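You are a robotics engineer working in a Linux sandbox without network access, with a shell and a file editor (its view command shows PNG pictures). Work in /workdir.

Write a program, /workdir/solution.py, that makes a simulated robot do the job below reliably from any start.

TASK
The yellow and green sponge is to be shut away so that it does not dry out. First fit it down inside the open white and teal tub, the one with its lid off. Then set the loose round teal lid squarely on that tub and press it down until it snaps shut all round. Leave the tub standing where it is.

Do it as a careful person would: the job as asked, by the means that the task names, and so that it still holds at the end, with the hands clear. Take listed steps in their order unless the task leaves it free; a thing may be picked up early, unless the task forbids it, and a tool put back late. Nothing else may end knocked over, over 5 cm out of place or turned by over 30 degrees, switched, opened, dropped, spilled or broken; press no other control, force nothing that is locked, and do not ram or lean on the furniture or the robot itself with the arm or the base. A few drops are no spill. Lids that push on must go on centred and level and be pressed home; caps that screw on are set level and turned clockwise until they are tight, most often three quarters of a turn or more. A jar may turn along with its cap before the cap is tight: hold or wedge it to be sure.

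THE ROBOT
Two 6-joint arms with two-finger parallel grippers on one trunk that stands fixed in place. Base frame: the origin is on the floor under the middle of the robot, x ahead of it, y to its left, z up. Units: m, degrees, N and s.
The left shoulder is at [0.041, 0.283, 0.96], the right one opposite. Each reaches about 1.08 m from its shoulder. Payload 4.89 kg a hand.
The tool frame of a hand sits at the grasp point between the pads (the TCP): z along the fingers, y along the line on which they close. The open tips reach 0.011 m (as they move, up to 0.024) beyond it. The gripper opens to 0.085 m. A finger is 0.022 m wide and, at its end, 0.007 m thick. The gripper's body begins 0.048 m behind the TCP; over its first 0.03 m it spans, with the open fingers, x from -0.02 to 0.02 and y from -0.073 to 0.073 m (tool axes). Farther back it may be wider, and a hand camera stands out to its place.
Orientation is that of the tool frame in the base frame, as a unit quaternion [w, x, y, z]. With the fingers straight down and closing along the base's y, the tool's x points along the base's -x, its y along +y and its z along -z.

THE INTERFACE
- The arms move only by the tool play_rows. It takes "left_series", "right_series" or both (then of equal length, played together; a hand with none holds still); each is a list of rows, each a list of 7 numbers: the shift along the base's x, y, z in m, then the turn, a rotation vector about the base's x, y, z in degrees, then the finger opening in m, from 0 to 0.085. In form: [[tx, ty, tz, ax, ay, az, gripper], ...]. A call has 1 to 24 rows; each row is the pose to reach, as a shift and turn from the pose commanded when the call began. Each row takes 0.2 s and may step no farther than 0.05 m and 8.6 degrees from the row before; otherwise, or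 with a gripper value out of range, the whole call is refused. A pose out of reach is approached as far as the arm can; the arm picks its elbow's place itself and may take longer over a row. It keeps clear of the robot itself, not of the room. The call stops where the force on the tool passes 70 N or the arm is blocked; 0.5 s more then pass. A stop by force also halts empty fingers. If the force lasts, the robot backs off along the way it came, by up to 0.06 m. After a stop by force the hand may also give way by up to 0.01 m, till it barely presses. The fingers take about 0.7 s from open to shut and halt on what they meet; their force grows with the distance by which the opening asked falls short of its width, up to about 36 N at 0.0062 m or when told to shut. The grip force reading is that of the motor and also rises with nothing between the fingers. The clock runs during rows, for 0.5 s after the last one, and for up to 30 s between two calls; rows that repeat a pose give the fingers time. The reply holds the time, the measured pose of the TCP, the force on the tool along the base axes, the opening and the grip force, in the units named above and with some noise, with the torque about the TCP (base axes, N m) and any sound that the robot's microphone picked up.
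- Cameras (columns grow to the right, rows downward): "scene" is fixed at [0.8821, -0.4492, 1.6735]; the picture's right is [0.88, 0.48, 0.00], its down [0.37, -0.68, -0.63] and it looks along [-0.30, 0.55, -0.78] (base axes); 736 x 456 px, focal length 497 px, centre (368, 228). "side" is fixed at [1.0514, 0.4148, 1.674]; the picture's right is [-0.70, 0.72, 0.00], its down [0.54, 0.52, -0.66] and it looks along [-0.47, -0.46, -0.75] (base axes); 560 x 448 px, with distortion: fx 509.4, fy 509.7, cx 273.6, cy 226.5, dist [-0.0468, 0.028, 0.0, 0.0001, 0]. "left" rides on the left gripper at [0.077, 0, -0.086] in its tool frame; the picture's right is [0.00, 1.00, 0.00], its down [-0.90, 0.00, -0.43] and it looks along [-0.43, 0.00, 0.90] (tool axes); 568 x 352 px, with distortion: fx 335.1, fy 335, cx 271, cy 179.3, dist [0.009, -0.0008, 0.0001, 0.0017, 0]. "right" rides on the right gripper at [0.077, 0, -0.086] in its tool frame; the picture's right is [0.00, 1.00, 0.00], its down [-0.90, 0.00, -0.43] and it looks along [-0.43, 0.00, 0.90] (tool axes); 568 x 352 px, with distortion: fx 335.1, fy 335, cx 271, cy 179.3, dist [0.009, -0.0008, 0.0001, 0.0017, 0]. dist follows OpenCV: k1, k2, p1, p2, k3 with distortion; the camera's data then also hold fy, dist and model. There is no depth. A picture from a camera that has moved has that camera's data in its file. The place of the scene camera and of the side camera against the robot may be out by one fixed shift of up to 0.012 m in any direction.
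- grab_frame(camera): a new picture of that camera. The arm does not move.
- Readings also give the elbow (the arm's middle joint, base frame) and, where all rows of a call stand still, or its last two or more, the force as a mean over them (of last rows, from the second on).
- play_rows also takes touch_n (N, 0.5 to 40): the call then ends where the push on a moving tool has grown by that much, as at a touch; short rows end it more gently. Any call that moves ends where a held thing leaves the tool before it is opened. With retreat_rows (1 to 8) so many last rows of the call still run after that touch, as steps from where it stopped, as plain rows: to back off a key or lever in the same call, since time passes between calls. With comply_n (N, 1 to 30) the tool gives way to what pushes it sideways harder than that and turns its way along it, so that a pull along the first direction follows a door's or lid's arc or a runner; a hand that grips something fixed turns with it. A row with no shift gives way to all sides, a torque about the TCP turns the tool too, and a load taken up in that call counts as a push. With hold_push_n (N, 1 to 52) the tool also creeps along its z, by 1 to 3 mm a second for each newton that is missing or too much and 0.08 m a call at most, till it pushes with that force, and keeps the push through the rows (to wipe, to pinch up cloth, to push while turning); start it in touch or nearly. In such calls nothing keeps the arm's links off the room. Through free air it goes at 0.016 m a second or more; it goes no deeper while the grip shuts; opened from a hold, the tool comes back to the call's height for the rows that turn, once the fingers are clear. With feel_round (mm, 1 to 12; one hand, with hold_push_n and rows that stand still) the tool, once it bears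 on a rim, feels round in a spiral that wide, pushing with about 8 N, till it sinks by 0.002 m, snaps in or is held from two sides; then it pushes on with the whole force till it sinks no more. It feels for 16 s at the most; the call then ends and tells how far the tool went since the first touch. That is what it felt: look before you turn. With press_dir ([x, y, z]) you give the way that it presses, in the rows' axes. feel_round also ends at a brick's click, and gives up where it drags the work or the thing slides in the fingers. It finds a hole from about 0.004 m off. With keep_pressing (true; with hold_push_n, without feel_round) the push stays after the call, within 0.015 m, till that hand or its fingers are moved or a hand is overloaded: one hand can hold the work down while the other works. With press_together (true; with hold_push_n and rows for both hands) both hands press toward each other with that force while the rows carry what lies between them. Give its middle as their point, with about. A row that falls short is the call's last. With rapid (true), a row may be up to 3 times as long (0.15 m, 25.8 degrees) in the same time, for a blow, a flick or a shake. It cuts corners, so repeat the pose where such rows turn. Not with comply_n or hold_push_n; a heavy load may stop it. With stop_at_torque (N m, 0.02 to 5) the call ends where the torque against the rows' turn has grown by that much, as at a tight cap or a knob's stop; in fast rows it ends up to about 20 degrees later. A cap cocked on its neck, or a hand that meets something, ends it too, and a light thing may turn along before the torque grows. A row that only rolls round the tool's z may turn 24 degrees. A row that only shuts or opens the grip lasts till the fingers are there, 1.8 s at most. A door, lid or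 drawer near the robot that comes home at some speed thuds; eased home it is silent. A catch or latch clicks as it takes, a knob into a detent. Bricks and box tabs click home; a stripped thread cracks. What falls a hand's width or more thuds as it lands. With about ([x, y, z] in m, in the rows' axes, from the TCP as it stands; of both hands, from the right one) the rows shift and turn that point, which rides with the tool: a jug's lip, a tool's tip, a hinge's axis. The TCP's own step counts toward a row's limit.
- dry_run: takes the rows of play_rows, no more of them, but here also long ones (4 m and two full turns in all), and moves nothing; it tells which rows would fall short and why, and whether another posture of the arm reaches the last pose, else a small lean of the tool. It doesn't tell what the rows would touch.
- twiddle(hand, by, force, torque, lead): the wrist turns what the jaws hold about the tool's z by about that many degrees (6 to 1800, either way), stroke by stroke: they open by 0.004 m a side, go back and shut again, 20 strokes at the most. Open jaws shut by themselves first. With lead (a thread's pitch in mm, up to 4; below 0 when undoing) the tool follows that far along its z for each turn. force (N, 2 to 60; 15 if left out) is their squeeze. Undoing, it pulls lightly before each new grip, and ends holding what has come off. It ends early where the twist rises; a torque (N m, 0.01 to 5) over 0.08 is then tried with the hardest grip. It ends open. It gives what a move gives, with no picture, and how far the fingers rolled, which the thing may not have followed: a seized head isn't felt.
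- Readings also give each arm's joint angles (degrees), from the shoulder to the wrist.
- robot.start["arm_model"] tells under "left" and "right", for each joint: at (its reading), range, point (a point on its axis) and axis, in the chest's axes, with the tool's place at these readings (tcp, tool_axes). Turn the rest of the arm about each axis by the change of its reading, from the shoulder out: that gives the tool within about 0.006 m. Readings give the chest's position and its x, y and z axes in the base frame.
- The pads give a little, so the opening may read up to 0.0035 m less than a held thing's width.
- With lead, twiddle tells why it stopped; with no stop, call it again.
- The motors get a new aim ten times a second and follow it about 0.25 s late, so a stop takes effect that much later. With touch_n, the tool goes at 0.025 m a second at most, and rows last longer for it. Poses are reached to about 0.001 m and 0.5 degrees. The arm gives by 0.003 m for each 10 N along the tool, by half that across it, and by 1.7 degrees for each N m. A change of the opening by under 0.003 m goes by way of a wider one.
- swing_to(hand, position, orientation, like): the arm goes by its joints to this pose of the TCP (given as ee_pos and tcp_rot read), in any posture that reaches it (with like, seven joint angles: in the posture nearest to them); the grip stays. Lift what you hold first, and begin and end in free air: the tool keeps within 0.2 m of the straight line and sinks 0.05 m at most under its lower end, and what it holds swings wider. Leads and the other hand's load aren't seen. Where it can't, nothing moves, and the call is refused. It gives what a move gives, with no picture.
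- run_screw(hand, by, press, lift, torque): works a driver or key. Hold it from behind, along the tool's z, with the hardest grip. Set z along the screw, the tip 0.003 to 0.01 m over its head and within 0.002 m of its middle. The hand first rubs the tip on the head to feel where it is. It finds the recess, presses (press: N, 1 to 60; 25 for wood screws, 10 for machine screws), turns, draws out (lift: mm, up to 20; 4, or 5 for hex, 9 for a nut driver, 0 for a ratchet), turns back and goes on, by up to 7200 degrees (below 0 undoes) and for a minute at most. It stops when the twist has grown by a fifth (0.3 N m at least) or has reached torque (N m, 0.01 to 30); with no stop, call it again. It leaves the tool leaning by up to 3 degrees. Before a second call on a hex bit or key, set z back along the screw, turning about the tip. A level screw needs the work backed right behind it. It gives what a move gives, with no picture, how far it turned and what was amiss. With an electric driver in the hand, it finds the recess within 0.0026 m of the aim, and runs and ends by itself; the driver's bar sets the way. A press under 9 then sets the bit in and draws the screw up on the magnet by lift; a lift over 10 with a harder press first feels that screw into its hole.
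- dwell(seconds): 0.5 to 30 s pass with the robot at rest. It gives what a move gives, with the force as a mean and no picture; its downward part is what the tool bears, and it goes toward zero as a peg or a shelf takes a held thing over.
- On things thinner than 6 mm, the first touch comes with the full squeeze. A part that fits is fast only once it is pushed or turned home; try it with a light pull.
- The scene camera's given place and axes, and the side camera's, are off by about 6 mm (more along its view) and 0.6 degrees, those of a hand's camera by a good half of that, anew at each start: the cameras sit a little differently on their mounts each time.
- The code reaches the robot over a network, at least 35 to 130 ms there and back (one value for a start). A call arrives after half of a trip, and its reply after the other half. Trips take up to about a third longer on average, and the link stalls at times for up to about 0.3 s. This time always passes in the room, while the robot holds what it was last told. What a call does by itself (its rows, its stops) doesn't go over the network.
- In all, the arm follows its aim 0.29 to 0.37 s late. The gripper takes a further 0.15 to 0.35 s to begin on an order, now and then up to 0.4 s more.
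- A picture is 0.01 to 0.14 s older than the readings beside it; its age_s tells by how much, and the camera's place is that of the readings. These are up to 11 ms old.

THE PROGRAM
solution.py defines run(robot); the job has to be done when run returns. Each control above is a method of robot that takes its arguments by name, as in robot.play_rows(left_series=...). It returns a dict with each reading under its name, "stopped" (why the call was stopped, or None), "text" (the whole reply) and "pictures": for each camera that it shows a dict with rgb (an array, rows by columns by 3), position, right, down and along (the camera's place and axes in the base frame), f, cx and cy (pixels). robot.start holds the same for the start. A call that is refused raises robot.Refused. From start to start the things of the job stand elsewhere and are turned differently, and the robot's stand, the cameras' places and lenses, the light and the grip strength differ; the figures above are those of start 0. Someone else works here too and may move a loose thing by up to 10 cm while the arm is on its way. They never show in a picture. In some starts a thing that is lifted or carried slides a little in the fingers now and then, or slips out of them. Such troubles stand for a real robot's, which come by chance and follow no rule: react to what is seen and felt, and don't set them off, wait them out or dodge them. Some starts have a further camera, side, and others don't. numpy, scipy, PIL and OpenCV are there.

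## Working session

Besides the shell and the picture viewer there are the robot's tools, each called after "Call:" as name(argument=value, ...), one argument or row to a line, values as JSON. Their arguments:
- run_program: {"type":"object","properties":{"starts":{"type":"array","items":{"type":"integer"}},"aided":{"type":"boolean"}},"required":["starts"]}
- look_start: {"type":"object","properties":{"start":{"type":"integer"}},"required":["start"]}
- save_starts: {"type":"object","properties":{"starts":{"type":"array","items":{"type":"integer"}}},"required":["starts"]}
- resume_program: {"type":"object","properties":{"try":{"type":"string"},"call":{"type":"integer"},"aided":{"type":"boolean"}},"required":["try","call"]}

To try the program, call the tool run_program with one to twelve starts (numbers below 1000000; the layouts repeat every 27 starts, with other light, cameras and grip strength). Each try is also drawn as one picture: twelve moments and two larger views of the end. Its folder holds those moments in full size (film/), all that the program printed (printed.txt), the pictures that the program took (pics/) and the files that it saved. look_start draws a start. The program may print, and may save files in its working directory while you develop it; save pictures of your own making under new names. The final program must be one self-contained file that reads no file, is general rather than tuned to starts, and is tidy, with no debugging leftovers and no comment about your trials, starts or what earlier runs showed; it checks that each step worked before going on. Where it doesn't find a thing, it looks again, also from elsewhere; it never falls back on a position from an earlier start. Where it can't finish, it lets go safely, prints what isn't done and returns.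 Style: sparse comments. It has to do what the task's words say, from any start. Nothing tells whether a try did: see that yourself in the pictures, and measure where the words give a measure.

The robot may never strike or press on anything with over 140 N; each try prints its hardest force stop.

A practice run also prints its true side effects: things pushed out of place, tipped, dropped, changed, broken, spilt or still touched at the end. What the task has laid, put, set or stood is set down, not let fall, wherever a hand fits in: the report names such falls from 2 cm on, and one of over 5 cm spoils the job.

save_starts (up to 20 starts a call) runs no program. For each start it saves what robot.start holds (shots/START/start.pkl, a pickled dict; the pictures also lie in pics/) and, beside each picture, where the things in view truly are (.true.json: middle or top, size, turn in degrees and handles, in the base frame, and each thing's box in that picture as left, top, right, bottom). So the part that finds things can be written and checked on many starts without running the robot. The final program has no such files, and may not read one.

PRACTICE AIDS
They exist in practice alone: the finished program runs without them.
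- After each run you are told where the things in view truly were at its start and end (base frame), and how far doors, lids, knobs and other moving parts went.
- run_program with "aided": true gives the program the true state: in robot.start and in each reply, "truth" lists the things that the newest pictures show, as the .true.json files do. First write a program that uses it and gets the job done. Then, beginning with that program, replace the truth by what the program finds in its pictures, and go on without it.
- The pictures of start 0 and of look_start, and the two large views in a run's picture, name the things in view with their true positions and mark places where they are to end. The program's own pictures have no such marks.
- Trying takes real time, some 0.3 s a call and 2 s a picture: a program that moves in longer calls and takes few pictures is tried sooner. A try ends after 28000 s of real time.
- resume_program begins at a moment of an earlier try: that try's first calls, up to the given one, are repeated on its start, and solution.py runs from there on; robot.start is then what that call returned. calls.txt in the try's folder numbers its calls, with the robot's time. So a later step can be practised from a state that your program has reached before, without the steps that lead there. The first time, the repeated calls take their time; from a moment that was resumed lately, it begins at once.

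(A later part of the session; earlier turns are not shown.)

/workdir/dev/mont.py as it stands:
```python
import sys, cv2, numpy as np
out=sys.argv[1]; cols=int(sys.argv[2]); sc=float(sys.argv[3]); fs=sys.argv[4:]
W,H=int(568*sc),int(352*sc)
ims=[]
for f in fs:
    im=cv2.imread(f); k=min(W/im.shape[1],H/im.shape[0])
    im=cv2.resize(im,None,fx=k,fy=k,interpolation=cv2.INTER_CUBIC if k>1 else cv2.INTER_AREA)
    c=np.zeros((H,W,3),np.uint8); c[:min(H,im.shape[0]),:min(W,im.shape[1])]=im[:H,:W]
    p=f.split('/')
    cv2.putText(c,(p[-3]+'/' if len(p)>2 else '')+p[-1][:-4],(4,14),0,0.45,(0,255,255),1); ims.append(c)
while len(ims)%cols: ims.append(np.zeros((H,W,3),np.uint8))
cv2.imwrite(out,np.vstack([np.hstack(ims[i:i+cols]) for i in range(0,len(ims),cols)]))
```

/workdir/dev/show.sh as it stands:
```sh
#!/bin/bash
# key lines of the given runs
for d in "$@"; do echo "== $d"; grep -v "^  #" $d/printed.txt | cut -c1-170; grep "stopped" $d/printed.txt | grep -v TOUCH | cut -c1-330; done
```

Call:
run_program(
  starts=[1,2,3,4,5,6],
  aided=true,
)

```text
start 1: the program ran to its end; ended at 247 s after 109 calls; force stops 0; side effects: none; picture: runs/010_start1/film.png
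truly, at the start (base frame, m): sponge middle [0.896, -0.232, 0.874]; stain powder tub middle [0.863, -0.033, 0.921], turned -112.0 degrees
truly, at the end (base frame, m): sponge middle [0.87, -0.036, 0.909]; stain powder tub middle [0.871, -0.028, 0.921], turned -111.0 degrees
truly, parts that move: top drawer slides from 0 (shut) to 440 (open) mm: 0 at the start, 0 to 0 on the way, 0 at the end; second drawer slides from 0 (shut) to 440 (open) mm: 0 at the start, 0 to 0 on the way, 0 at the end; right cupboard door turns from 0 (shut) to 95 (open) degrees: 0 at the start, 0 to 0 on the way, 0 at the end
28, 0.921] lid[0.871, -0.028, 0.982]
  #97 218.4 r 24 {'touch_n': 20} [0.9133, -0.0274, 1.0129] F [-1.9, 0.3, 3.4] w 0.0 14.7 ['stopped in row 17 (right hand): TOUCH'] sponge[0.87, -0.036, 0.91] er tub[0.871, -0.028, 0.921] lid[0.871, -0.028, 0.982]
  #98 219.5 r 2  [0.9119, -0.0281, 1.0182] F [-0.1, -0.3, -0.2] w 0.0 18.8  sponge[0.87, -0.036, 0.909] er tub[0.871, -0.028, 0.921] lid[0.871, -0.028, 0.982]
press 20 False -0.0005383857477656573
  #99 221.6 r 7  [0.8735, 0.0123, 1.0196] F [-0.9, -0.2, -1.0] w 0.0 19.0  sponge[0.87, -0.036, 0.909] er tub[0.871, -0.028, 0.921] lid[0.871, -0.028, 0.982]
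  #100 225.6 r 24 {'touch_n': 20} [0.8727, 0.013, 1.013] F [0.4, -0.2, 1.9] w 0.0 14.7 ['stopped in row 18 (right hand): TOUCH'] sponge[0.87, -0.036, 0.909] er tub[0.871, -0.028, 0.921] lid[0.871, -0.028, 0.982]
  #101 226.7 r 2  [0.8729, 0.0118, 1.0182] F [-0.4, -0.1, -0.4] w 0.0 19.4  sponge[0.87, -0.036, 0.909] er tub[0.871, -0.028, 0.921] lid[0.871, -0.028, 0.982]
press 20 False -0.0004383857477656683
  #102 228.7 r 7  [0.8325, -0.0283, 1.0188] F [-0.7, -1.4, -0.9] w 0.0 19.2  sponge[0.87, -0.036, 0.909] er tub[0.871, -0.028, 0.921] lid[0.871, -0.028, 0.982]
  #103 232.6 r 23 {'touch_n': 20} [0.8324, -0.0264, 1.0134] F [0.4, 0.3, 1.9] w 0.0 14.6 ['stopped in row 17 (right hand): TOUCH'] sponge[0.87, -0.036, 0.909] er tub[0.871, -0.028, 0.921] lid[0.871, -0.028, 0.982]
  #104 233.7 r 2  [0.8323, -0.0275, 1.0174] F [0.0, -0.1, -1.1] w 0.0 19.7  sponge[0.87, -0.036, 0.909] er tub[0.871, -0.028, 0.921] lid[0.871, -0.028, 0.982]
press 20 False -3.838574776549031e-05
  #105 235.7 r 7  [0.8727, -0.0671, 1.0188] F [-0.1, -0.5, 0.0] w 0.0 19.3  sponge[0.87, -0.036, 0.909] er tub[0.871, -0.028, 0.921] lid[0.871, -0.028, 0.982]
  #106 239.4 r 23 {'touch_n': 20} [0.8736, -0.067, 1.0129] F [-0.4, 0.5, 3.0] w 0.0 15.1 ['stopped in row 16 (right hand): TOUCH'] sponge[0.87, -0.036, 0.909] er tub[0.871, -0.028, 0.921] lid[0.871, -0.028, 0.982]
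  #107 240.5 r 2  [0.8725, -0.0669, 1.0179] F [0.9, -0.7, -0.2] w 0.0 19.4  sponge[0.87, -0.036, 0.909] er tub[0.871, -0.028, 0.921] lid[0.871, -0.028, 0.982]
press 20 False -0.0005383857477656573
  #108 242.1 r 5  [0.8696, -0.0258, 1.0646] F [0.1, 0.7, -0.3] w 0.0 19.8  sponge[0.87, -0.036, 0.909] er tub[0.871, -0.028, 0.921] lid[0.871, -0.028, 0.982]
The sponge is in the tub and the lid has snapped shut.
  #109 247.2 r 22  [0.5011, -0.36, 1.1891] F [-0.2, 0.0, -0.2] w 0.0 19.6  sponge[0.87, -0.036, 0.909] er tub[0.871, -0.028, 0.921]

start 2: the program ran to its end; ended at 165 s after 72 calls; force stops 0; side effects: powder tub1 was pushed out of place; picture: runs/010_start2/film.png
truly, at the start (base frame, m): sponge middle [0.963, -0.112, 0.874]; stain powder tub middle [0.928, 0.112, 0.921], turned -8.0 degrees
truly, at the end (base frame, m): sponge middle [0.997, 0.059, 0.909]; stain powder tub middle [0.989, 0.051, 0.921], turned -3.0 degrees
truly, parts that move: top drawer slides from 0 (shut) to 440 (open) mm: 0 at the start, 0 to 0 on the way, 0 at the end; right cupboard door turns from 0 (shut) to 95 (open) degrees: 0 at the start, 0 to 0 on the way, 0 at the end
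.127] F [0.7, 0.6, 0.1] w 0.0851 0.0  sponge[0.944, 0.121, 0.909] er tub[0.933, 0.113, 0.921] lid[0.748, 0.215, 0.863]
  #57 134.4 r 1  [0.8901, 0.0324, 1.127] F [-0.6, -0.2, 0.4] w 0.0851 0.0  sponge[0.944, 0.121, 0.909] er tub[0.933, 0.113, 0.921] lid[0.748, 0.215, 0.863]
  #58 look left
  lid [0.7495 0.2143 0.8627] [-0.097   0.1336] 0.875 0.9166666666666666
  #59 136.6 l 7  [0.6495, 0.2162, 0.8623] F [0.0, -0.1, 0.3] w 0.0352 0.0  sponge[0.944, 0.121, 0.909] er tub[0.933, 0.113, 0.921] lid[0.748, 0.215, 0.863]
  #60 139.0 l 9 {'touch_n': 3} [0.69, 0.2141, 0.8626] F [-0.9, 0.2, 1.1] w 0.0352 0.0  sponge[0.944, 0.121, 0.909] er tub[0.933, 0.113, 0.921] lid[0.748, 0.215, 0.863]
  #61 141.5 l 6  [0.6901, 0.2141, 0.8635] F [-1.0, 0.0, 2.5] w 0.0095 44.6  sponge[0.944, 0.121, 0.909] er tub[0.933, 0.113, 0.921] lid[0.748, 0.215, 0.863]
  #62 144.8 l 13  [0.7598, 0.213, 1.0194] F [0.5, 0.4, 0.2] w 0.0097 44.8  sponge[0.944, 0.121, 0.909] er tub[0.933, 0.113, 0.921] lid[0.816, 0.214, 1.004]17
  #63 look right
  rim [0.9319 0.1127 0.982 ] 0.9583333333333334
  #64 147.0 l 7  [0.856, 0.1409, 1.0089] F [0.1, -0.5, -0.6] w 0.0097 44.7  sponge[0.997, 0.06, 0.909] er tub[0.989, 0.051, 0.921] lid[0.91, 0.123, 0.994]16
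  #65 look right
  lid [0.9039 0.1172 1.0081] [1.8511 2.7848] 0.18055555555555555 0.5277777777777778
  #66 148.5 l 12 {'touch_n': 2.5} [0.8562, 0.1408, 1.0084] F [-0.4, 0.5, 0.3] w 0.0097 44.8 ['stopped in row 3 (left hand): TOUCH'] sponge[0.997, 0.059, 0.909] er tub[0.989, 0.051, 0.921] lid[0.91, 0.123, 0.994]16
  #67 151.2 l 6  [0.8562, 0.1408, 1.0084] F [0.0, 0.2, 0.0] w 0.0401 0.0  sponge[0.997, 0.059, 0.909] er tub[0.989, 0.051, 0.921] lid[0.89, 0.137, 0.863]180
  #68 153.4 l 8  [0.8292, 0.1512, 1.008] F [-0.3, 0.3, 0.4] w 0.0401 0.1  sponge[0.997, 0.059, 0.909] er tub[0.989, 0.051, 0.921] lid[0.89, 0.137, 0.863]180
  #69 look right
  lid [0.905  0.1175 0.985 ] [0.0762 0.1032] 0.125 0.013888888888888888
  lid [0.8898 0.1355 0.8618] [-0.0496 -0.023 ] 0.9444444444444444 0.0
Not done: the lid is not snapped shut (the lid is out of reach).
  #70 158.8 l 22  [0.4984, 0.3584, 1.1892] F [0.2, 0.2, -0.4] w 0.0401 0.0  sponge[0.997, 0.059, 0.909] er tub[0.989, 0.051, 0.921] lid[0.89, 0.137, 0.863]180
  #71 164.2 r 24  [0.4993, -0.3601, 1.1886] F [-0.3, -0.6, 0.4] w 0.0851 0.1  sponge[0.997, 0.059, 0.909] er tub[0.989, 0.051, 0.921]
  #72 165.1 r 1  [0.4993, -0.36, 1.1886] F [0.0, -0.1, 0.2] w 0.0851 0.1  sponge[0.997, 0.059, 0.909] er tub[0.989, 0.051, 0.921]

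start 3: the program ran to its end; ended at 236 s after 100 calls; force stops 0; side effects: none; picture: runs/010_start3/film.png
truly, at the start (base frame, m): sponge middle [0.821, -0.33, 0.874]; stain powder tub middle [0.894, -0.056, 0.921], turned -81.0 degrees
truly, at the end (base frame, m): sponge middle [0.891, -0.053, 0.909]; stain powder tub middle [0.898, -0.056, 0.921], turned -80.0 degrees
truly, parts that move: top drawer slides from 0 (shut) to 440 (open) mm: 0 at the start, 0 to 0 on the way, 0 at the end; second drawer slides from 0 (shut) to 440 (open) mm: 0 at the start, 0 to 0 on the way, 0 at the end; right cupboard door turns from 0 (shut) to 95 (open) degrees: 0 at the start, 0 to 0 on the way, 0 at the end
6  sponge[0.891, -0.053, 0.909] er tub[0.898, -0.056, 0.921] lid[0.898, -0.056, 0.982]
press 20 False -0.0002752443099121038
  #88 203.0 r 7  [0.8975, -0.0168, 1.0201] F [0.3, -0.8, -0.1] w 0.0 16.7  sponge[0.891, -0.053, 0.909] er tub[0.898, -0.056, 0.921] lid[0.898, -0.056, 0.982]
  #89 207.0 r 24 {'touch_n': 20} [0.8977, -0.0184, 1.0131] F [0.4, 0.0, 2.9] w 0.0 13.1 ['stopped in row 17 (right hand): TOUCH'] sponge[0.891, -0.053, 0.909] er tub[0.898, -0.056, 0.921] lid[0.898, -0.056, 0.982]
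  #90 208.2 r 2  [0.898, -0.0176, 1.0184] F [0.7, 0.7, -0.2] w 0.0 16.2  sponge[0.891, -0.053, 0.909] er tub[0.898, -0.056, 0.921] lid[0.898, -0.056, 0.982]
press 20 False -0.0002752443099121038
  #91 210.3 r 7  [0.8576, -0.0572, 1.0195] F [0.1, -0.3, -0.5] w 0.0 16.7  sponge[0.891, -0.053, 0.909] er tub[0.898, -0.056, 0.921] lid[0.898, -0.056, 0.982]
  #92 214.1 r 24 {'touch_n': 20} [0.8577, -0.058, 1.0133] F [-1.6, 0.4, 2.8] w 0.0 12.9 ['stopped in row 16 (right hand): TOUCH'] sponge[0.891, -0.053, 0.909] er tub[0.898, -0.056, 0.921] lid[0.898, -0.056, 0.982]
  #93 215.2 r 2  [0.8584, -0.0567, 1.018] F [-0.1, 0.3, 0.8] w 0.0 17.2  sponge[0.891, -0.053, 0.909] er tub[0.898, -0.056, 0.921] lid[0.898, -0.056, 0.982]
press 20 False -7.524430991190378e-05
  #94 217.3 r 7  [0.8967, -0.0989, 1.0202] F [0.0, -0.9, -0.4] w 0.0 16.9  sponge[0.891, -0.053, 0.909] er tub[0.898, -0.056, 0.921] lid[0.898, -0.056, 0.982]
  #95 221.3 r 24 {'touch_n': 20} [0.8982, -0.0979, 1.0133] F [0.6, -1.7, 2.7] w 0.0 12.8 ['stopped in row 17 (right hand): TOUCH'] sponge[0.891, -0.053, 0.909] er tub[0.898, -0.056, 0.921] lid[0.898, -0.056, 0.982]
  #96 222.4 r 2  [0.8992, -0.0975, 1.0187] F [0.3, 0.0, -0.1] w 0.0 16.5  sponge[0.891, -0.053, 0.909] er tub[0.898, -0.056, 0.921] lid[0.898, -0.056, 0.982]
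press 20 False -7.524430991190378e-05
  #97 224.1 r 5  [0.8957, -0.0552, 1.064] F [0.1, 0.3, -0.7] w 0.0 16.4  sponge[0.891, -0.053, 0.909] er tub[0.898, -0.056, 0.921] lid[0.898, -0.056, 0.982]
The sponge is in the tub and the lid has snapped shut.
  #98 229.6 l 24  [0.4999, 0.3599, 1.1893] F [0.0, 0.9, -0.3] w 0.0003 18.6  sponge[0.891, -0.053, 0.909] er tub[0.898, -0.056, 0.921] lid[0.898, -0.056, 0.982]
  #99 230.7 l 2  [0.5001, 0.3599, 1.1893] F [1.0, -0.5, -0.3] w 0.0003 17.9  sponge[0.891, -0.053, 0.909] er tub[0.898, -0.056, 0.921] lid[0.898, -0.056, 0.982]
  #100 235.7 r 21  [0.5002, -0.3612, 1.1886] F [0.0, -0.3, -0.6] w 0.0 16.0  sponge[0.891, -0.053, 0.909] er tub[0.898, -0.056, 0.921]

start 4: the program ran to its end; ended at 282 s after 122 calls; force stops 0; side effects: none; picture: runs/010_start4/film.png
truly, at the start (base frame, m): sponge middle [0.924, -0.208, 0.874]; stain powder tub middle [0.87, -0.04, 0.921], turned 2.0 degrees
truly, at the end (base frame, m): sponge middle [0.88, -0.036, 0.909]; stain powder tub middle [0.879, -0.042, 0.921], turned 4.0 degrees
truly, parts that move: top drawer slides from 0 (shut) to 440 (open) mm: 0 at the start, 0 to 0 on the way, 0 at the end; second drawer slides from 0 (shut) to 440 (open) mm: 0 at the start, 0 to 0 on the way, 0 at the end; right cupboard door turns from 0 (shut) to 95 (open) degrees: 0 at the start, 0 to 0 on the way, 0 at the end
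ub[0.879, -0.042, 0.921] lid[0.879, -0.042, 0.982]
press 20 False -0.0006866861076235686
  #110 248.6 r 7  [0.8808, -0.0006, 1.0185] F [-0.5, -0.3, -0.1] w 0.0002 35.9  sponge[0.881, -0.036, 0.909] er tub[0.879, -0.042, 0.921] lid[0.879, -0.042, 0.982]
  #111 252.6 r 23 {'touch_n': 20} [0.8801, -0.0018, 1.013] F [-1.1, 0.6, 4.0] w 0.0002 34.8 ['stopped in row 17 (right hand): TOUCH'] sponge[0.881, -0.036, 0.909] er tub[0.879, -0.042, 0.921] lid[0.879, -0.042, 0.982]
  #112 253.7 r 2  [0.8815, -0.0018, 1.0184] F [0.4, -0.3, 0.0] w 0.0002 36.4  sponge[0.881, -0.036, 0.909] er tub[0.879, -0.042, 0.921] lid[0.879, -0.042, 0.982]
press 20 False -0.0006866861076235686
  #113 255.8 r 7  [0.8403, -0.0408, 1.0191] F [0.0, 0.2, 0.2] w 0.0002 36.1  sponge[0.881, -0.036, 0.909] er tub[0.879, -0.042, 0.921] lid[0.879, -0.042, 0.982]
  #114 259.5 r 23 {'touch_n': 20} [0.8403, -0.0419, 1.0129] F [-0.5, 0.7, 2.4] w 0.0002 34.9 ['stopped in row 16 (right hand): TOUCH'] sponge[0.881, -0.036, 0.909] er tub[0.879, -0.042, 0.921] lid[0.879, -0.042, 0.982]
  #115 260.6 r 2  [0.8405, -0.0414, 1.0182] F [-0.2, -0.3, 0.7] w 0.0002 35.7  sponge[0.881, -0.036, 0.909] er tub[0.879, -0.042, 0.921] lid[0.879, -0.042, 0.982]
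press 20 False -0.0007866861076235576
  #116 262.8 r 7  [0.8809, -0.0815, 1.0196] F [-0.5, -0.8, -0.9] w 0.0002 36.4  sponge[0.881, -0.036, 0.909] er tub[0.879, -0.042, 0.921] lid[0.879, -0.042, 0.982]
  #117 266.8 r 24 {'touch_n': 20} [0.8802, -0.0815, 1.0129] F [-0.6, 0.9, 1.9] w 0.0002 35.1 ['stopped in row 17 (right hand): TOUCH'] sponge[0.88, -0.036, 0.909] er tub[0.879, -0.042, 0.921] lid[0.879, -0.042, 0.982]
  #118 267.9 r 2  [0.8808, -0.0825, 1.0189] F [-0.3, -1.0, 0.3] w 0.0002 36.8  sponge[0.88, -0.036, 0.909] er tub[0.879, -0.042, 0.921] lid[0.879, -0.042, 0.982]
press 20 False -0.0007866861076235576
  #119 269.6 r 5  [0.8805, -0.0421, 1.0631] F [0.3, -0.5, -1.0] w 0.0002 36.0  sponge[0.88, -0.036, 0.909] er tub[0.879, -0.042, 0.921] lid[0.879, -0.042, 0.982]
The sponge is in the tub and the lid has snapped shut.
  #120 275.1 l 24  [0.5378, 0.3573, 1.2035] F [0.2, 0.7, -0.5] w 0.0 36.4  sponge[0.88, -0.036, 0.909] er tub[0.879, -0.042, 0.921] lid[0.879, -0.042, 0.982]
  #121 277.2 l 7  [0.5, 0.3603, 1.19] F [-0.4, 0.3, -0.3] w 0.0 36.1  sponge[0.88, -0.036, 0.909] er tub[0.879, -0.042, 0.921] lid[0.879, -0.042, 0.982]
  #122 282.2 r 21  [0.4994, -0.3577, 1.1916] F [-0.7, -0.1, -0.1] w 0.0002 35.8  sponge[0.88, -0.036, 0.909] er tub[0.879, -0.042, 0.921]

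start 5: the program ran to its end; ended at 221 s after 96 calls; force stops 0; side effects: none; picture: runs/010_start5/film.png
truly, at the start (base frame, m): sponge middle [0.763, -0.29, 0.874]; stain powder tub middle [0.82, 0.023, 0.921], turned 57.0 degrees
truly, at the end (base frame, m): sponge middle [0.837, 0.028, 0.909]; stain powder tub middle [0.828, 0.023, 0.921], turned 60.0 degrees
truly, parts that move: top drawer slides from 0 (shut) to 440 (open) mm: 0 at the start, 0 to 0 on the way, 0 at the end; right cupboard door turns from 0 (shut) to 95 (open) degrees: 0 at the start, 0 to 0 on the way, 0 at the end
.7] w 0.0 17.9 ['stopped in row 15 (right hand): TOUCH'] sponge[0.837, 0.028, 0.91] er tub[0.828, 0.023, 0.921] lid[0.829, 0.023, 0.982]
  #84 188.3 r 2  [0.8723, 0.0256, 1.018] F [0.4, -0.3, -0.6] w 0.0 20.8  sponge[0.837, 0.028, 0.909] er tub[0.828, 0.023, 0.921] lid[0.828, 0.023, 0.982]
press 20 False -0.00030541112660009695
  #85 190.4 r 7  [0.8324, 0.063, 1.0195] F [0.6, -0.2, -0.3] w 0.0 20.9  sponge[0.837, 0.028, 0.909] er tub[0.828, 0.023, 0.921] lid[0.828, 0.023, 0.982]
  #86 194.4 r 24 {'touch_n': 20} [0.8311, 0.0645, 1.0126] F [0.3, 0.1, 2.7] w 0.0 18.1 ['stopped in row 17 (right hand): TOUCH'] sponge[0.837, 0.028, 0.909] er tub[0.828, 0.023, 0.921] lid[0.828, 0.023, 0.982]
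  #87 195.5 r 2  [0.8331, 0.0647, 1.0179] F [0.1, -0.6, -0.3] w 0.0 21.4  sponge[0.837, 0.028, 0.909] er tub[0.828, 0.023, 0.921] lid[0.828, 0.023, 0.982]
press 20 False -0.00020541112660010796
  #88 197.6 r 7  [0.791, 0.0243, 1.0186] F [-1.0, -0.8, 0.2] w 0.0 21.2  sponge[0.837, 0.028, 0.909] er tub[0.828, 0.023, 0.921] lid[0.828, 0.023, 0.982]
  #89 201.3 r 24 {'touch_n': 20} [0.7924, 0.025, 1.0128] F [1.1, -0.5, 1.7] w 0.0 17.9 ['stopped in row 16 (right hand): TOUCH'] sponge[0.837, 0.028, 0.909] er tub[0.828, 0.023, 0.921] lid[0.828, 0.023, 0.982]
  #90 202.4 r 2  [0.7919, 0.0261, 1.0181] F [-0.5, 1.7, -0.5] w 0.0 20.6  sponge[0.837, 0.028, 0.909] er tub[0.828, 0.023, 0.921] lid[0.828, 0.023, 0.982]
press 20 False -5.41112660012999e-06
  #91 204.5 r 7  [0.8322, -0.0179, 1.0187] F [0.0, -0.5, 0.7] w 0.0 20.8  sponge[0.837, 0.028, 0.909] er tub[0.828, 0.023, 0.921] lid[0.828, 0.023, 0.982]
  #92 208.1 r 24 {'touch_n': 20} [0.8317, -0.0169, 1.0127] F [0.2, 0.5, 2.2] w 0.0 17.9 ['stopped in row 15 (right hand): TOUCH'] sponge[0.837, 0.028, 0.909] er tub[0.828, 0.023, 0.921] lid[0.828, 0.023, 0.982]
  #93 209.2 r 2  [0.8315, -0.0148, 1.0183] F [-0.2, -0.8, 0.2] w 0.0 20.8  sponge[0.837, 0.028, 0.909] er tub[0.828, 0.023, 0.921] lid[0.828, 0.023, 0.982]
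press 20 False -0.00010541112660011898
  #94 210.9 r 5  [0.8317, 0.0216, 1.0622] F [0.1, -0.1, 0.1] w 0.0 20.3  sponge[0.837, 0.028, 0.909] er tub[0.828, 0.023, 0.921] lid[0.828, 0.023, 0.982]
The sponge is in the tub and the lid has snapped shut.
  #95 215.8 l 21  [0.5006, 0.3597, 1.1895] F [0.2, -0.3, 0.1] w 0.0 20.6  sponge[0.837, 0.028, 0.909] er tub[0.828, 0.023, 0.921] lid[0.828, 0.023, 0.982]
  #96 221.2 r 23  [0.5014, -0.3578, 1.1907] F [-0.7, 0.2, 0.2] w 0.0 21.1  sponge[0.837, 0.028, 0.909] er tub[0.828, 0.023, 0.921]

start 6: the program ran to its end; ended at 275 s after 113 calls; force stops 0; side effects: none; picture: runs/010_start6/film.png
truly, at the start (base frame, m): sponge middle [0.813, -0.227, 0.874]; stain powder tub middle [0.886, -0.095, 0.921], turned -107.0 degrees
truly, at the end (base frame, m): sponge middle [0.895, -0.104, 0.909]; stain powder tub middle [0.894, -0.105, 0.921], turned -106.0 degrees
truly, parts that move: top drawer slides from 0 (shut) to 440 (open) mm: 0 at the start, 0 to 0 on the way, 0 at the end; second drawer slides from 0 (shut) to 440 (open) mm: 0 at the start, 0 to 0 on the way, 0 at the end; right cupboard door turns from 0 (shut) to 95 (open) degrees: 0 at the start, 0 to 0 on the way, 0 at the end
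ge[0.895, -0.104, 0.909] er tub[0.894, -0.105, 0.921] lid[0.894, -0.105, 0.982]
press 20 False 0.00025337201649278107
  #101 241.7 r 7  [0.8961, -0.0644, 1.0174] F [-0.2, 0.6, 0.1] w 0.0 15.7  sponge[0.895, -0.104, 0.909] er tub[0.894, -0.105, 0.921] lid[0.894, -0.105, 0.982]
  #102 245.7 r 23 {'touch_n': 20} [0.8944, -0.064, 1.0129] F [-0.4, 0.0, 2.4] w 0.0 11.3 ['stopped in row 17 (right hand): TOUCH'] sponge[0.895, -0.104, 0.909] er tub[0.894, -0.105, 0.921] lid[0.894, -0.105, 0.982]
  #103 246.7 r 1  [0.896, -0.0617, 1.0173] F [-0.6, -0.8, 0.0] w 0.0 15.5  sponge[0.895, -0.104, 0.909] er tub[0.894, -0.105, 0.921] lid[0.894, -0.105, 0.982]
press 20 False 0.00035337201649277006
  #104 248.9 r 7  [0.8544, -0.1044, 1.0196] F [-0.3, 0.4, -0.1] w 0.0 15.5  sponge[0.895, -0.104, 0.909] er tub[0.894, -0.105, 0.921] lid[0.894, -0.105, 0.982]
  #105 252.6 r 24 {'touch_n': 20} [0.8549, -0.105, 1.0129] F [-0.2, 0.6, 3.5] w 0.0 10.9 ['stopped in row 15 (right hand): TOUCH'] sponge[0.895, -0.104, 0.909] er tub[0.894, -0.105, 0.921] lid[0.894, -0.105, 0.982]
  #106 253.6 r 1  [0.8545, -0.1028, 1.017] F [-0.4, 0.3, 0.0] w 0.0 15.2  sponge[0.895, -0.104, 0.909] er tub[0.894, -0.105, 0.921] lid[0.894, -0.105, 0.982]
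press 20 False 0.00035337201649277006
  #107 255.8 r 7  [0.8967, -0.1432, 1.0175] F [0.4, 0.4, -0.2] w 0.0 14.9  sponge[0.895, -0.104, 0.909] er tub[0.894, -0.105, 0.921] lid[0.894, -0.105, 0.982]
  #108 259.8 r 23 {'touch_n': 20} [0.8958, -0.1433, 1.0128] F [0.4, 1.8, 2.0] w 0.0 11.7 ['stopped in row 16 (right hand): TOUCH'] sponge[0.895, -0.104, 0.909] er tub[0.894, -0.105, 0.921] lid[0.894, -0.105, 0.982]
  #109 260.8 r 1  [0.8948, -0.1442, 1.0162] F [-0.2, 0.1, 0.4] w 0.0 14.8  sponge[0.895, -0.104, 0.909] er tub[0.894, -0.105, 0.921] lid[0.894, -0.105, 0.982]
press 20 False 0.00025337201649278107
  #110 262.6 r 5  [0.8956, -0.1013, 1.0645] F [0.7, 0.6, -0.1] w 0.0 15.0  sponge[0.895, -0.104, 0.909] er tub[0.894, -0.105, 0.921] lid[0.894, -0.105, 0.982]
The sponge is in the tub and the lid has snapped shut.
  #111 268.3 l 24  [0.5201, 0.3517, 1.1853] F [0.0, -0.3, -0.6] w 0.085 0.2  sponge[0.895, -0.104, 0.909] er tub[0.894, -0.105, 0.921] lid[0.894, -0.105, 0.982]
  #112 270.2 l 5  [0.5004, 0.3598, 1.1892] F [0.5, 0.6, -0.6] w 0.085 0.0  sponge[0.895, -0.104, 0.909] er tub[0.894, -0.105, 0.921] lid[0.894, -0.105, 0.982]
  #113 275.0 r 20  [0.5003, -0.3622, 1.1898] F [-0.3, -0.3, 0.4] w 0.0 15.8  sponge[0.895, -0.104, 0.909] er tub[0.894, -0.105, 0.921]
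```

```bash
cd /workdir && dev/show.sh runs/010_start2; for s in 1 3 4 5 6; do echo "-- $s"; grep -E "l (6|13|9|7|8|10|11|12) .*w 0.00[89]" runs/010_start$s/printed.txt | sed 's/F \[[^]]*\]//; s/sponge.*tub//' | cut -c1-200; done; ls runs/010_start2/pics/*.png | xargs -n1 basename | tr '\n' ' '
```

```text
== runs/010_start2
  rim [0.9284 0.1104 0.982 ] 0.9861111111111112
map 2.672266960144043 0.8569684941890814 [0.734 0.255 0.857] [1. 0. 0.] [0.9284 0.1104 0.982 ] [ 0.966 -0.105  0.888] [0.87   0.255  0.8618] {'left': (array([ 0.0055,  0.
  sponge [ 0.9623 -0.1123  0.8725] 44.49761494295563 [0. 0. 1.] 0.935929000377655
plan right 16.202749208824212 0.20274920882421069 50.0 39.99999999999999 inf
  sponge [ 0.963  -0.1116  0.8725] 44.506972784902196 [0. 0. 1.] 0.9389082789421082
  rim [0.9287 0.1114 0.982 ] 0.7638888888888888
  rim [0.9328 0.1117 0.982 ] 0.9583333333333334
mouth 0.001594 0.0
  lid [0.87   0.2485 0.8623] [-0.7613  0.195 ] 0.9583333333333334 1.0
edge [0.7301 0.2715 0.8661]
table error 0.0011981724775853575 True 0.0 14.999999999999998
  lid [0.7481 0.2155 0.8625] [-0.4451  0.1552] 1.0 1.0
  lid [0.7495 0.2143 0.8627] [-0.097   0.1336] 0.875 0.9166666666666666
  rim [0.9319 0.1127 0.982 ] 0.9583333333333334
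  lid [0.9039 0.1172 1.0081] [1.8511 2.7848] 0.18055555555555555 0.5277777777777778
  lid [0.905  0.1175 0.985 ] [0.0762 0.1032] 0.125 0.013888888888888888
  lid [0.8898 0.1355 0.8618] [-0.0496 -0.023 ] 0.9444444444444444 0.0
Not done: the lid is not snapped shut (the lid is out of reach).
-- 1
  #58 130.0 l 6  [0.6393, 0.206, 0.8637]  w 0.0093 24.8  [0.864, -0.031, 0.921] lid[0.698, 0.204, 0.863]1
  #59 133.2 l 13  [0.7089, 0.2051, 1.0193]  w 0.0093 24.6  [0.864, -0.031, 0.921] lid[0.767, 0.203, 1.018]2
  #61 136.3 l 11  [0.7959, 0.009, 1.0082]  w 0.0093 24.7  [0.864, -0.031, 0.921] lid[0.847, -0.02, 1.007]2
  #64 140.7 l 11 {'touch_n': 2.5} [0.7937, 0.0114, 0.9896]  w 0.0093 24.8 ['stopped in row 11 (left hand): TOUCH'] [0.864, -0.031, 0.921] lid[0.844, -0.018, 0.989]1
-- 3
  #60 144.8 l 6  [0.6895, 0.1973, 0.8634]  w 0.009 23.2  [0.897, -0.056, 0.921] lid[0.748, 0.2, 0.863]
  #61 148.1 l 13  [0.7585, 0.1969, 1.0178]  w 0.009 22.7  [0.897, -0.056, 0.921] lid[0.817, 0.199, 1.016]2
  #63 151.2 l 11  [0.8288, -0.0142, 1.0091]  w 0.009 22.4  [0.897, -0.056, 0.921] lid[0.88, -0.042, 1.007]2
  #66 155.7 l 11 {'touch_n': 2.5} [0.8259, -0.0178, 0.9894]  w 0.009 23.0 ['stopped in row 11 (left hand): TOUCH'] [0.897, -0.056, 0.921] lid[0.878, -0.045, 0.988]1
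-- 4
  #73 170.4 l 6  [0.6399, 0.1993, 0.8635]  w 0.0091 44.7  [0.872, -0.039, 0.921] lid[0.698, 0.199, 0.863]
  #74 173.7 l 13  [0.7099, 0.199, 1.0191]  w 0.0091 44.8  [0.872, -0.039, 0.921] lid[0.768, 0.199, 1.017]2
  #76 176.8 l 11  [0.8019, -0.0004, 1.0092]  w 0.0091 44.7  [0.872, -0.039, 0.921] lid[0.852, -0.029, 1.007]2
  #79 181.4 l 11 {'touch_n': 2.5} [0.8061, 0.0038, 0.9902]  w 0.0091 44.9 ['stopped in row 11 (left hand): TOUCH'] [0.872, -0.039, 0.921] lid[0.857, -0.025, 0.989]2
-- 5
  #58 137.4 l 6  [0.6374, 0.1987, 0.8638]  w 0.0091 27.5  [0.824, 0.025, 0.921] lid[0.699, 0.2, 0.863]1
  #59 140.7 l 13  [0.7084, 0.1985, 1.0182]  w 0.0091 27.5  [0.824, 0.025, 0.921] lid[0.77, 0.2, 1.017]2
  #61 143.2 l 8  [0.7523, 0.0613, 1.0088]  w 0.0091 28.2  [0.824, 0.025, 0.921] lid[0.808, 0.035, 1.007]2
  #64 147.7 l 11 {'touch_n': 2.5} [0.7528, 0.06, 0.9898]  w 0.0091 27.6 ['stopped in row 11 (left hand): TOUCH'] [0.824, 0.025, 0.921] lid[0.808, 0.033, 0.989]1
-- 6
  #61 148.1 l 6  [0.6891, 0.1967, 0.8626]  w 0.0093 21.2  [0.89, -0.095, 0.921] lid[0.747, 0.199, 0.863]
  #62 151.5 l 13  [0.7593, 0.1976, 1.0179]  w 0.0093 20.2  [0.89, -0.095, 0.921] lid[0.818, 0.2, 1.017]2
  #64 155.2 l 13  [0.8214, -0.0557, 1.0086]  w 0.0093 20.7  [0.89, -0.095, 0.921] lid[0.872, -0.085, 1.007]2
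  #67 159.7 l 10 {'touch_n': 2.5} [0.8206, -0.0508, 0.9897]  w 0.0093 20.8 ['stopped in row 10 (left hand): TOUCH'] [0.89, -0.095, 0.921] lid[0.871, -0.08, 0.989]1
000_left.png 000_right.png 000_scene.png 000_side.png 004_scene.png 005_side.png 006_left.png 007_right.png 011_left.png 015_right.png 019_right.png 029_left.png 040_left.png 043_left.png 065_left.png 076_left.png 082_right.png 084_right.png 089_right.png 
```

```bash
cd /workdir && python3 dev/mont.py pics/m1.png 3 1.0 runs/010_start2/pics/0{58,63,65,69}*.png runs/010_start2/film/*.png 2>&1 | tail -2; ls runs/010_start2/film
```

```text
                              ^^^^^^^^
AttributeError: 'NoneType' object has no attribute 'shape'
00_0s.png
01_5s.png
02_23s.png
03_36s.png
04_54s.png
05_68s.png
06_89s.png
07_101s.png
08_114s.png
09_134s.png
10_151s.png
11_165s.png
```

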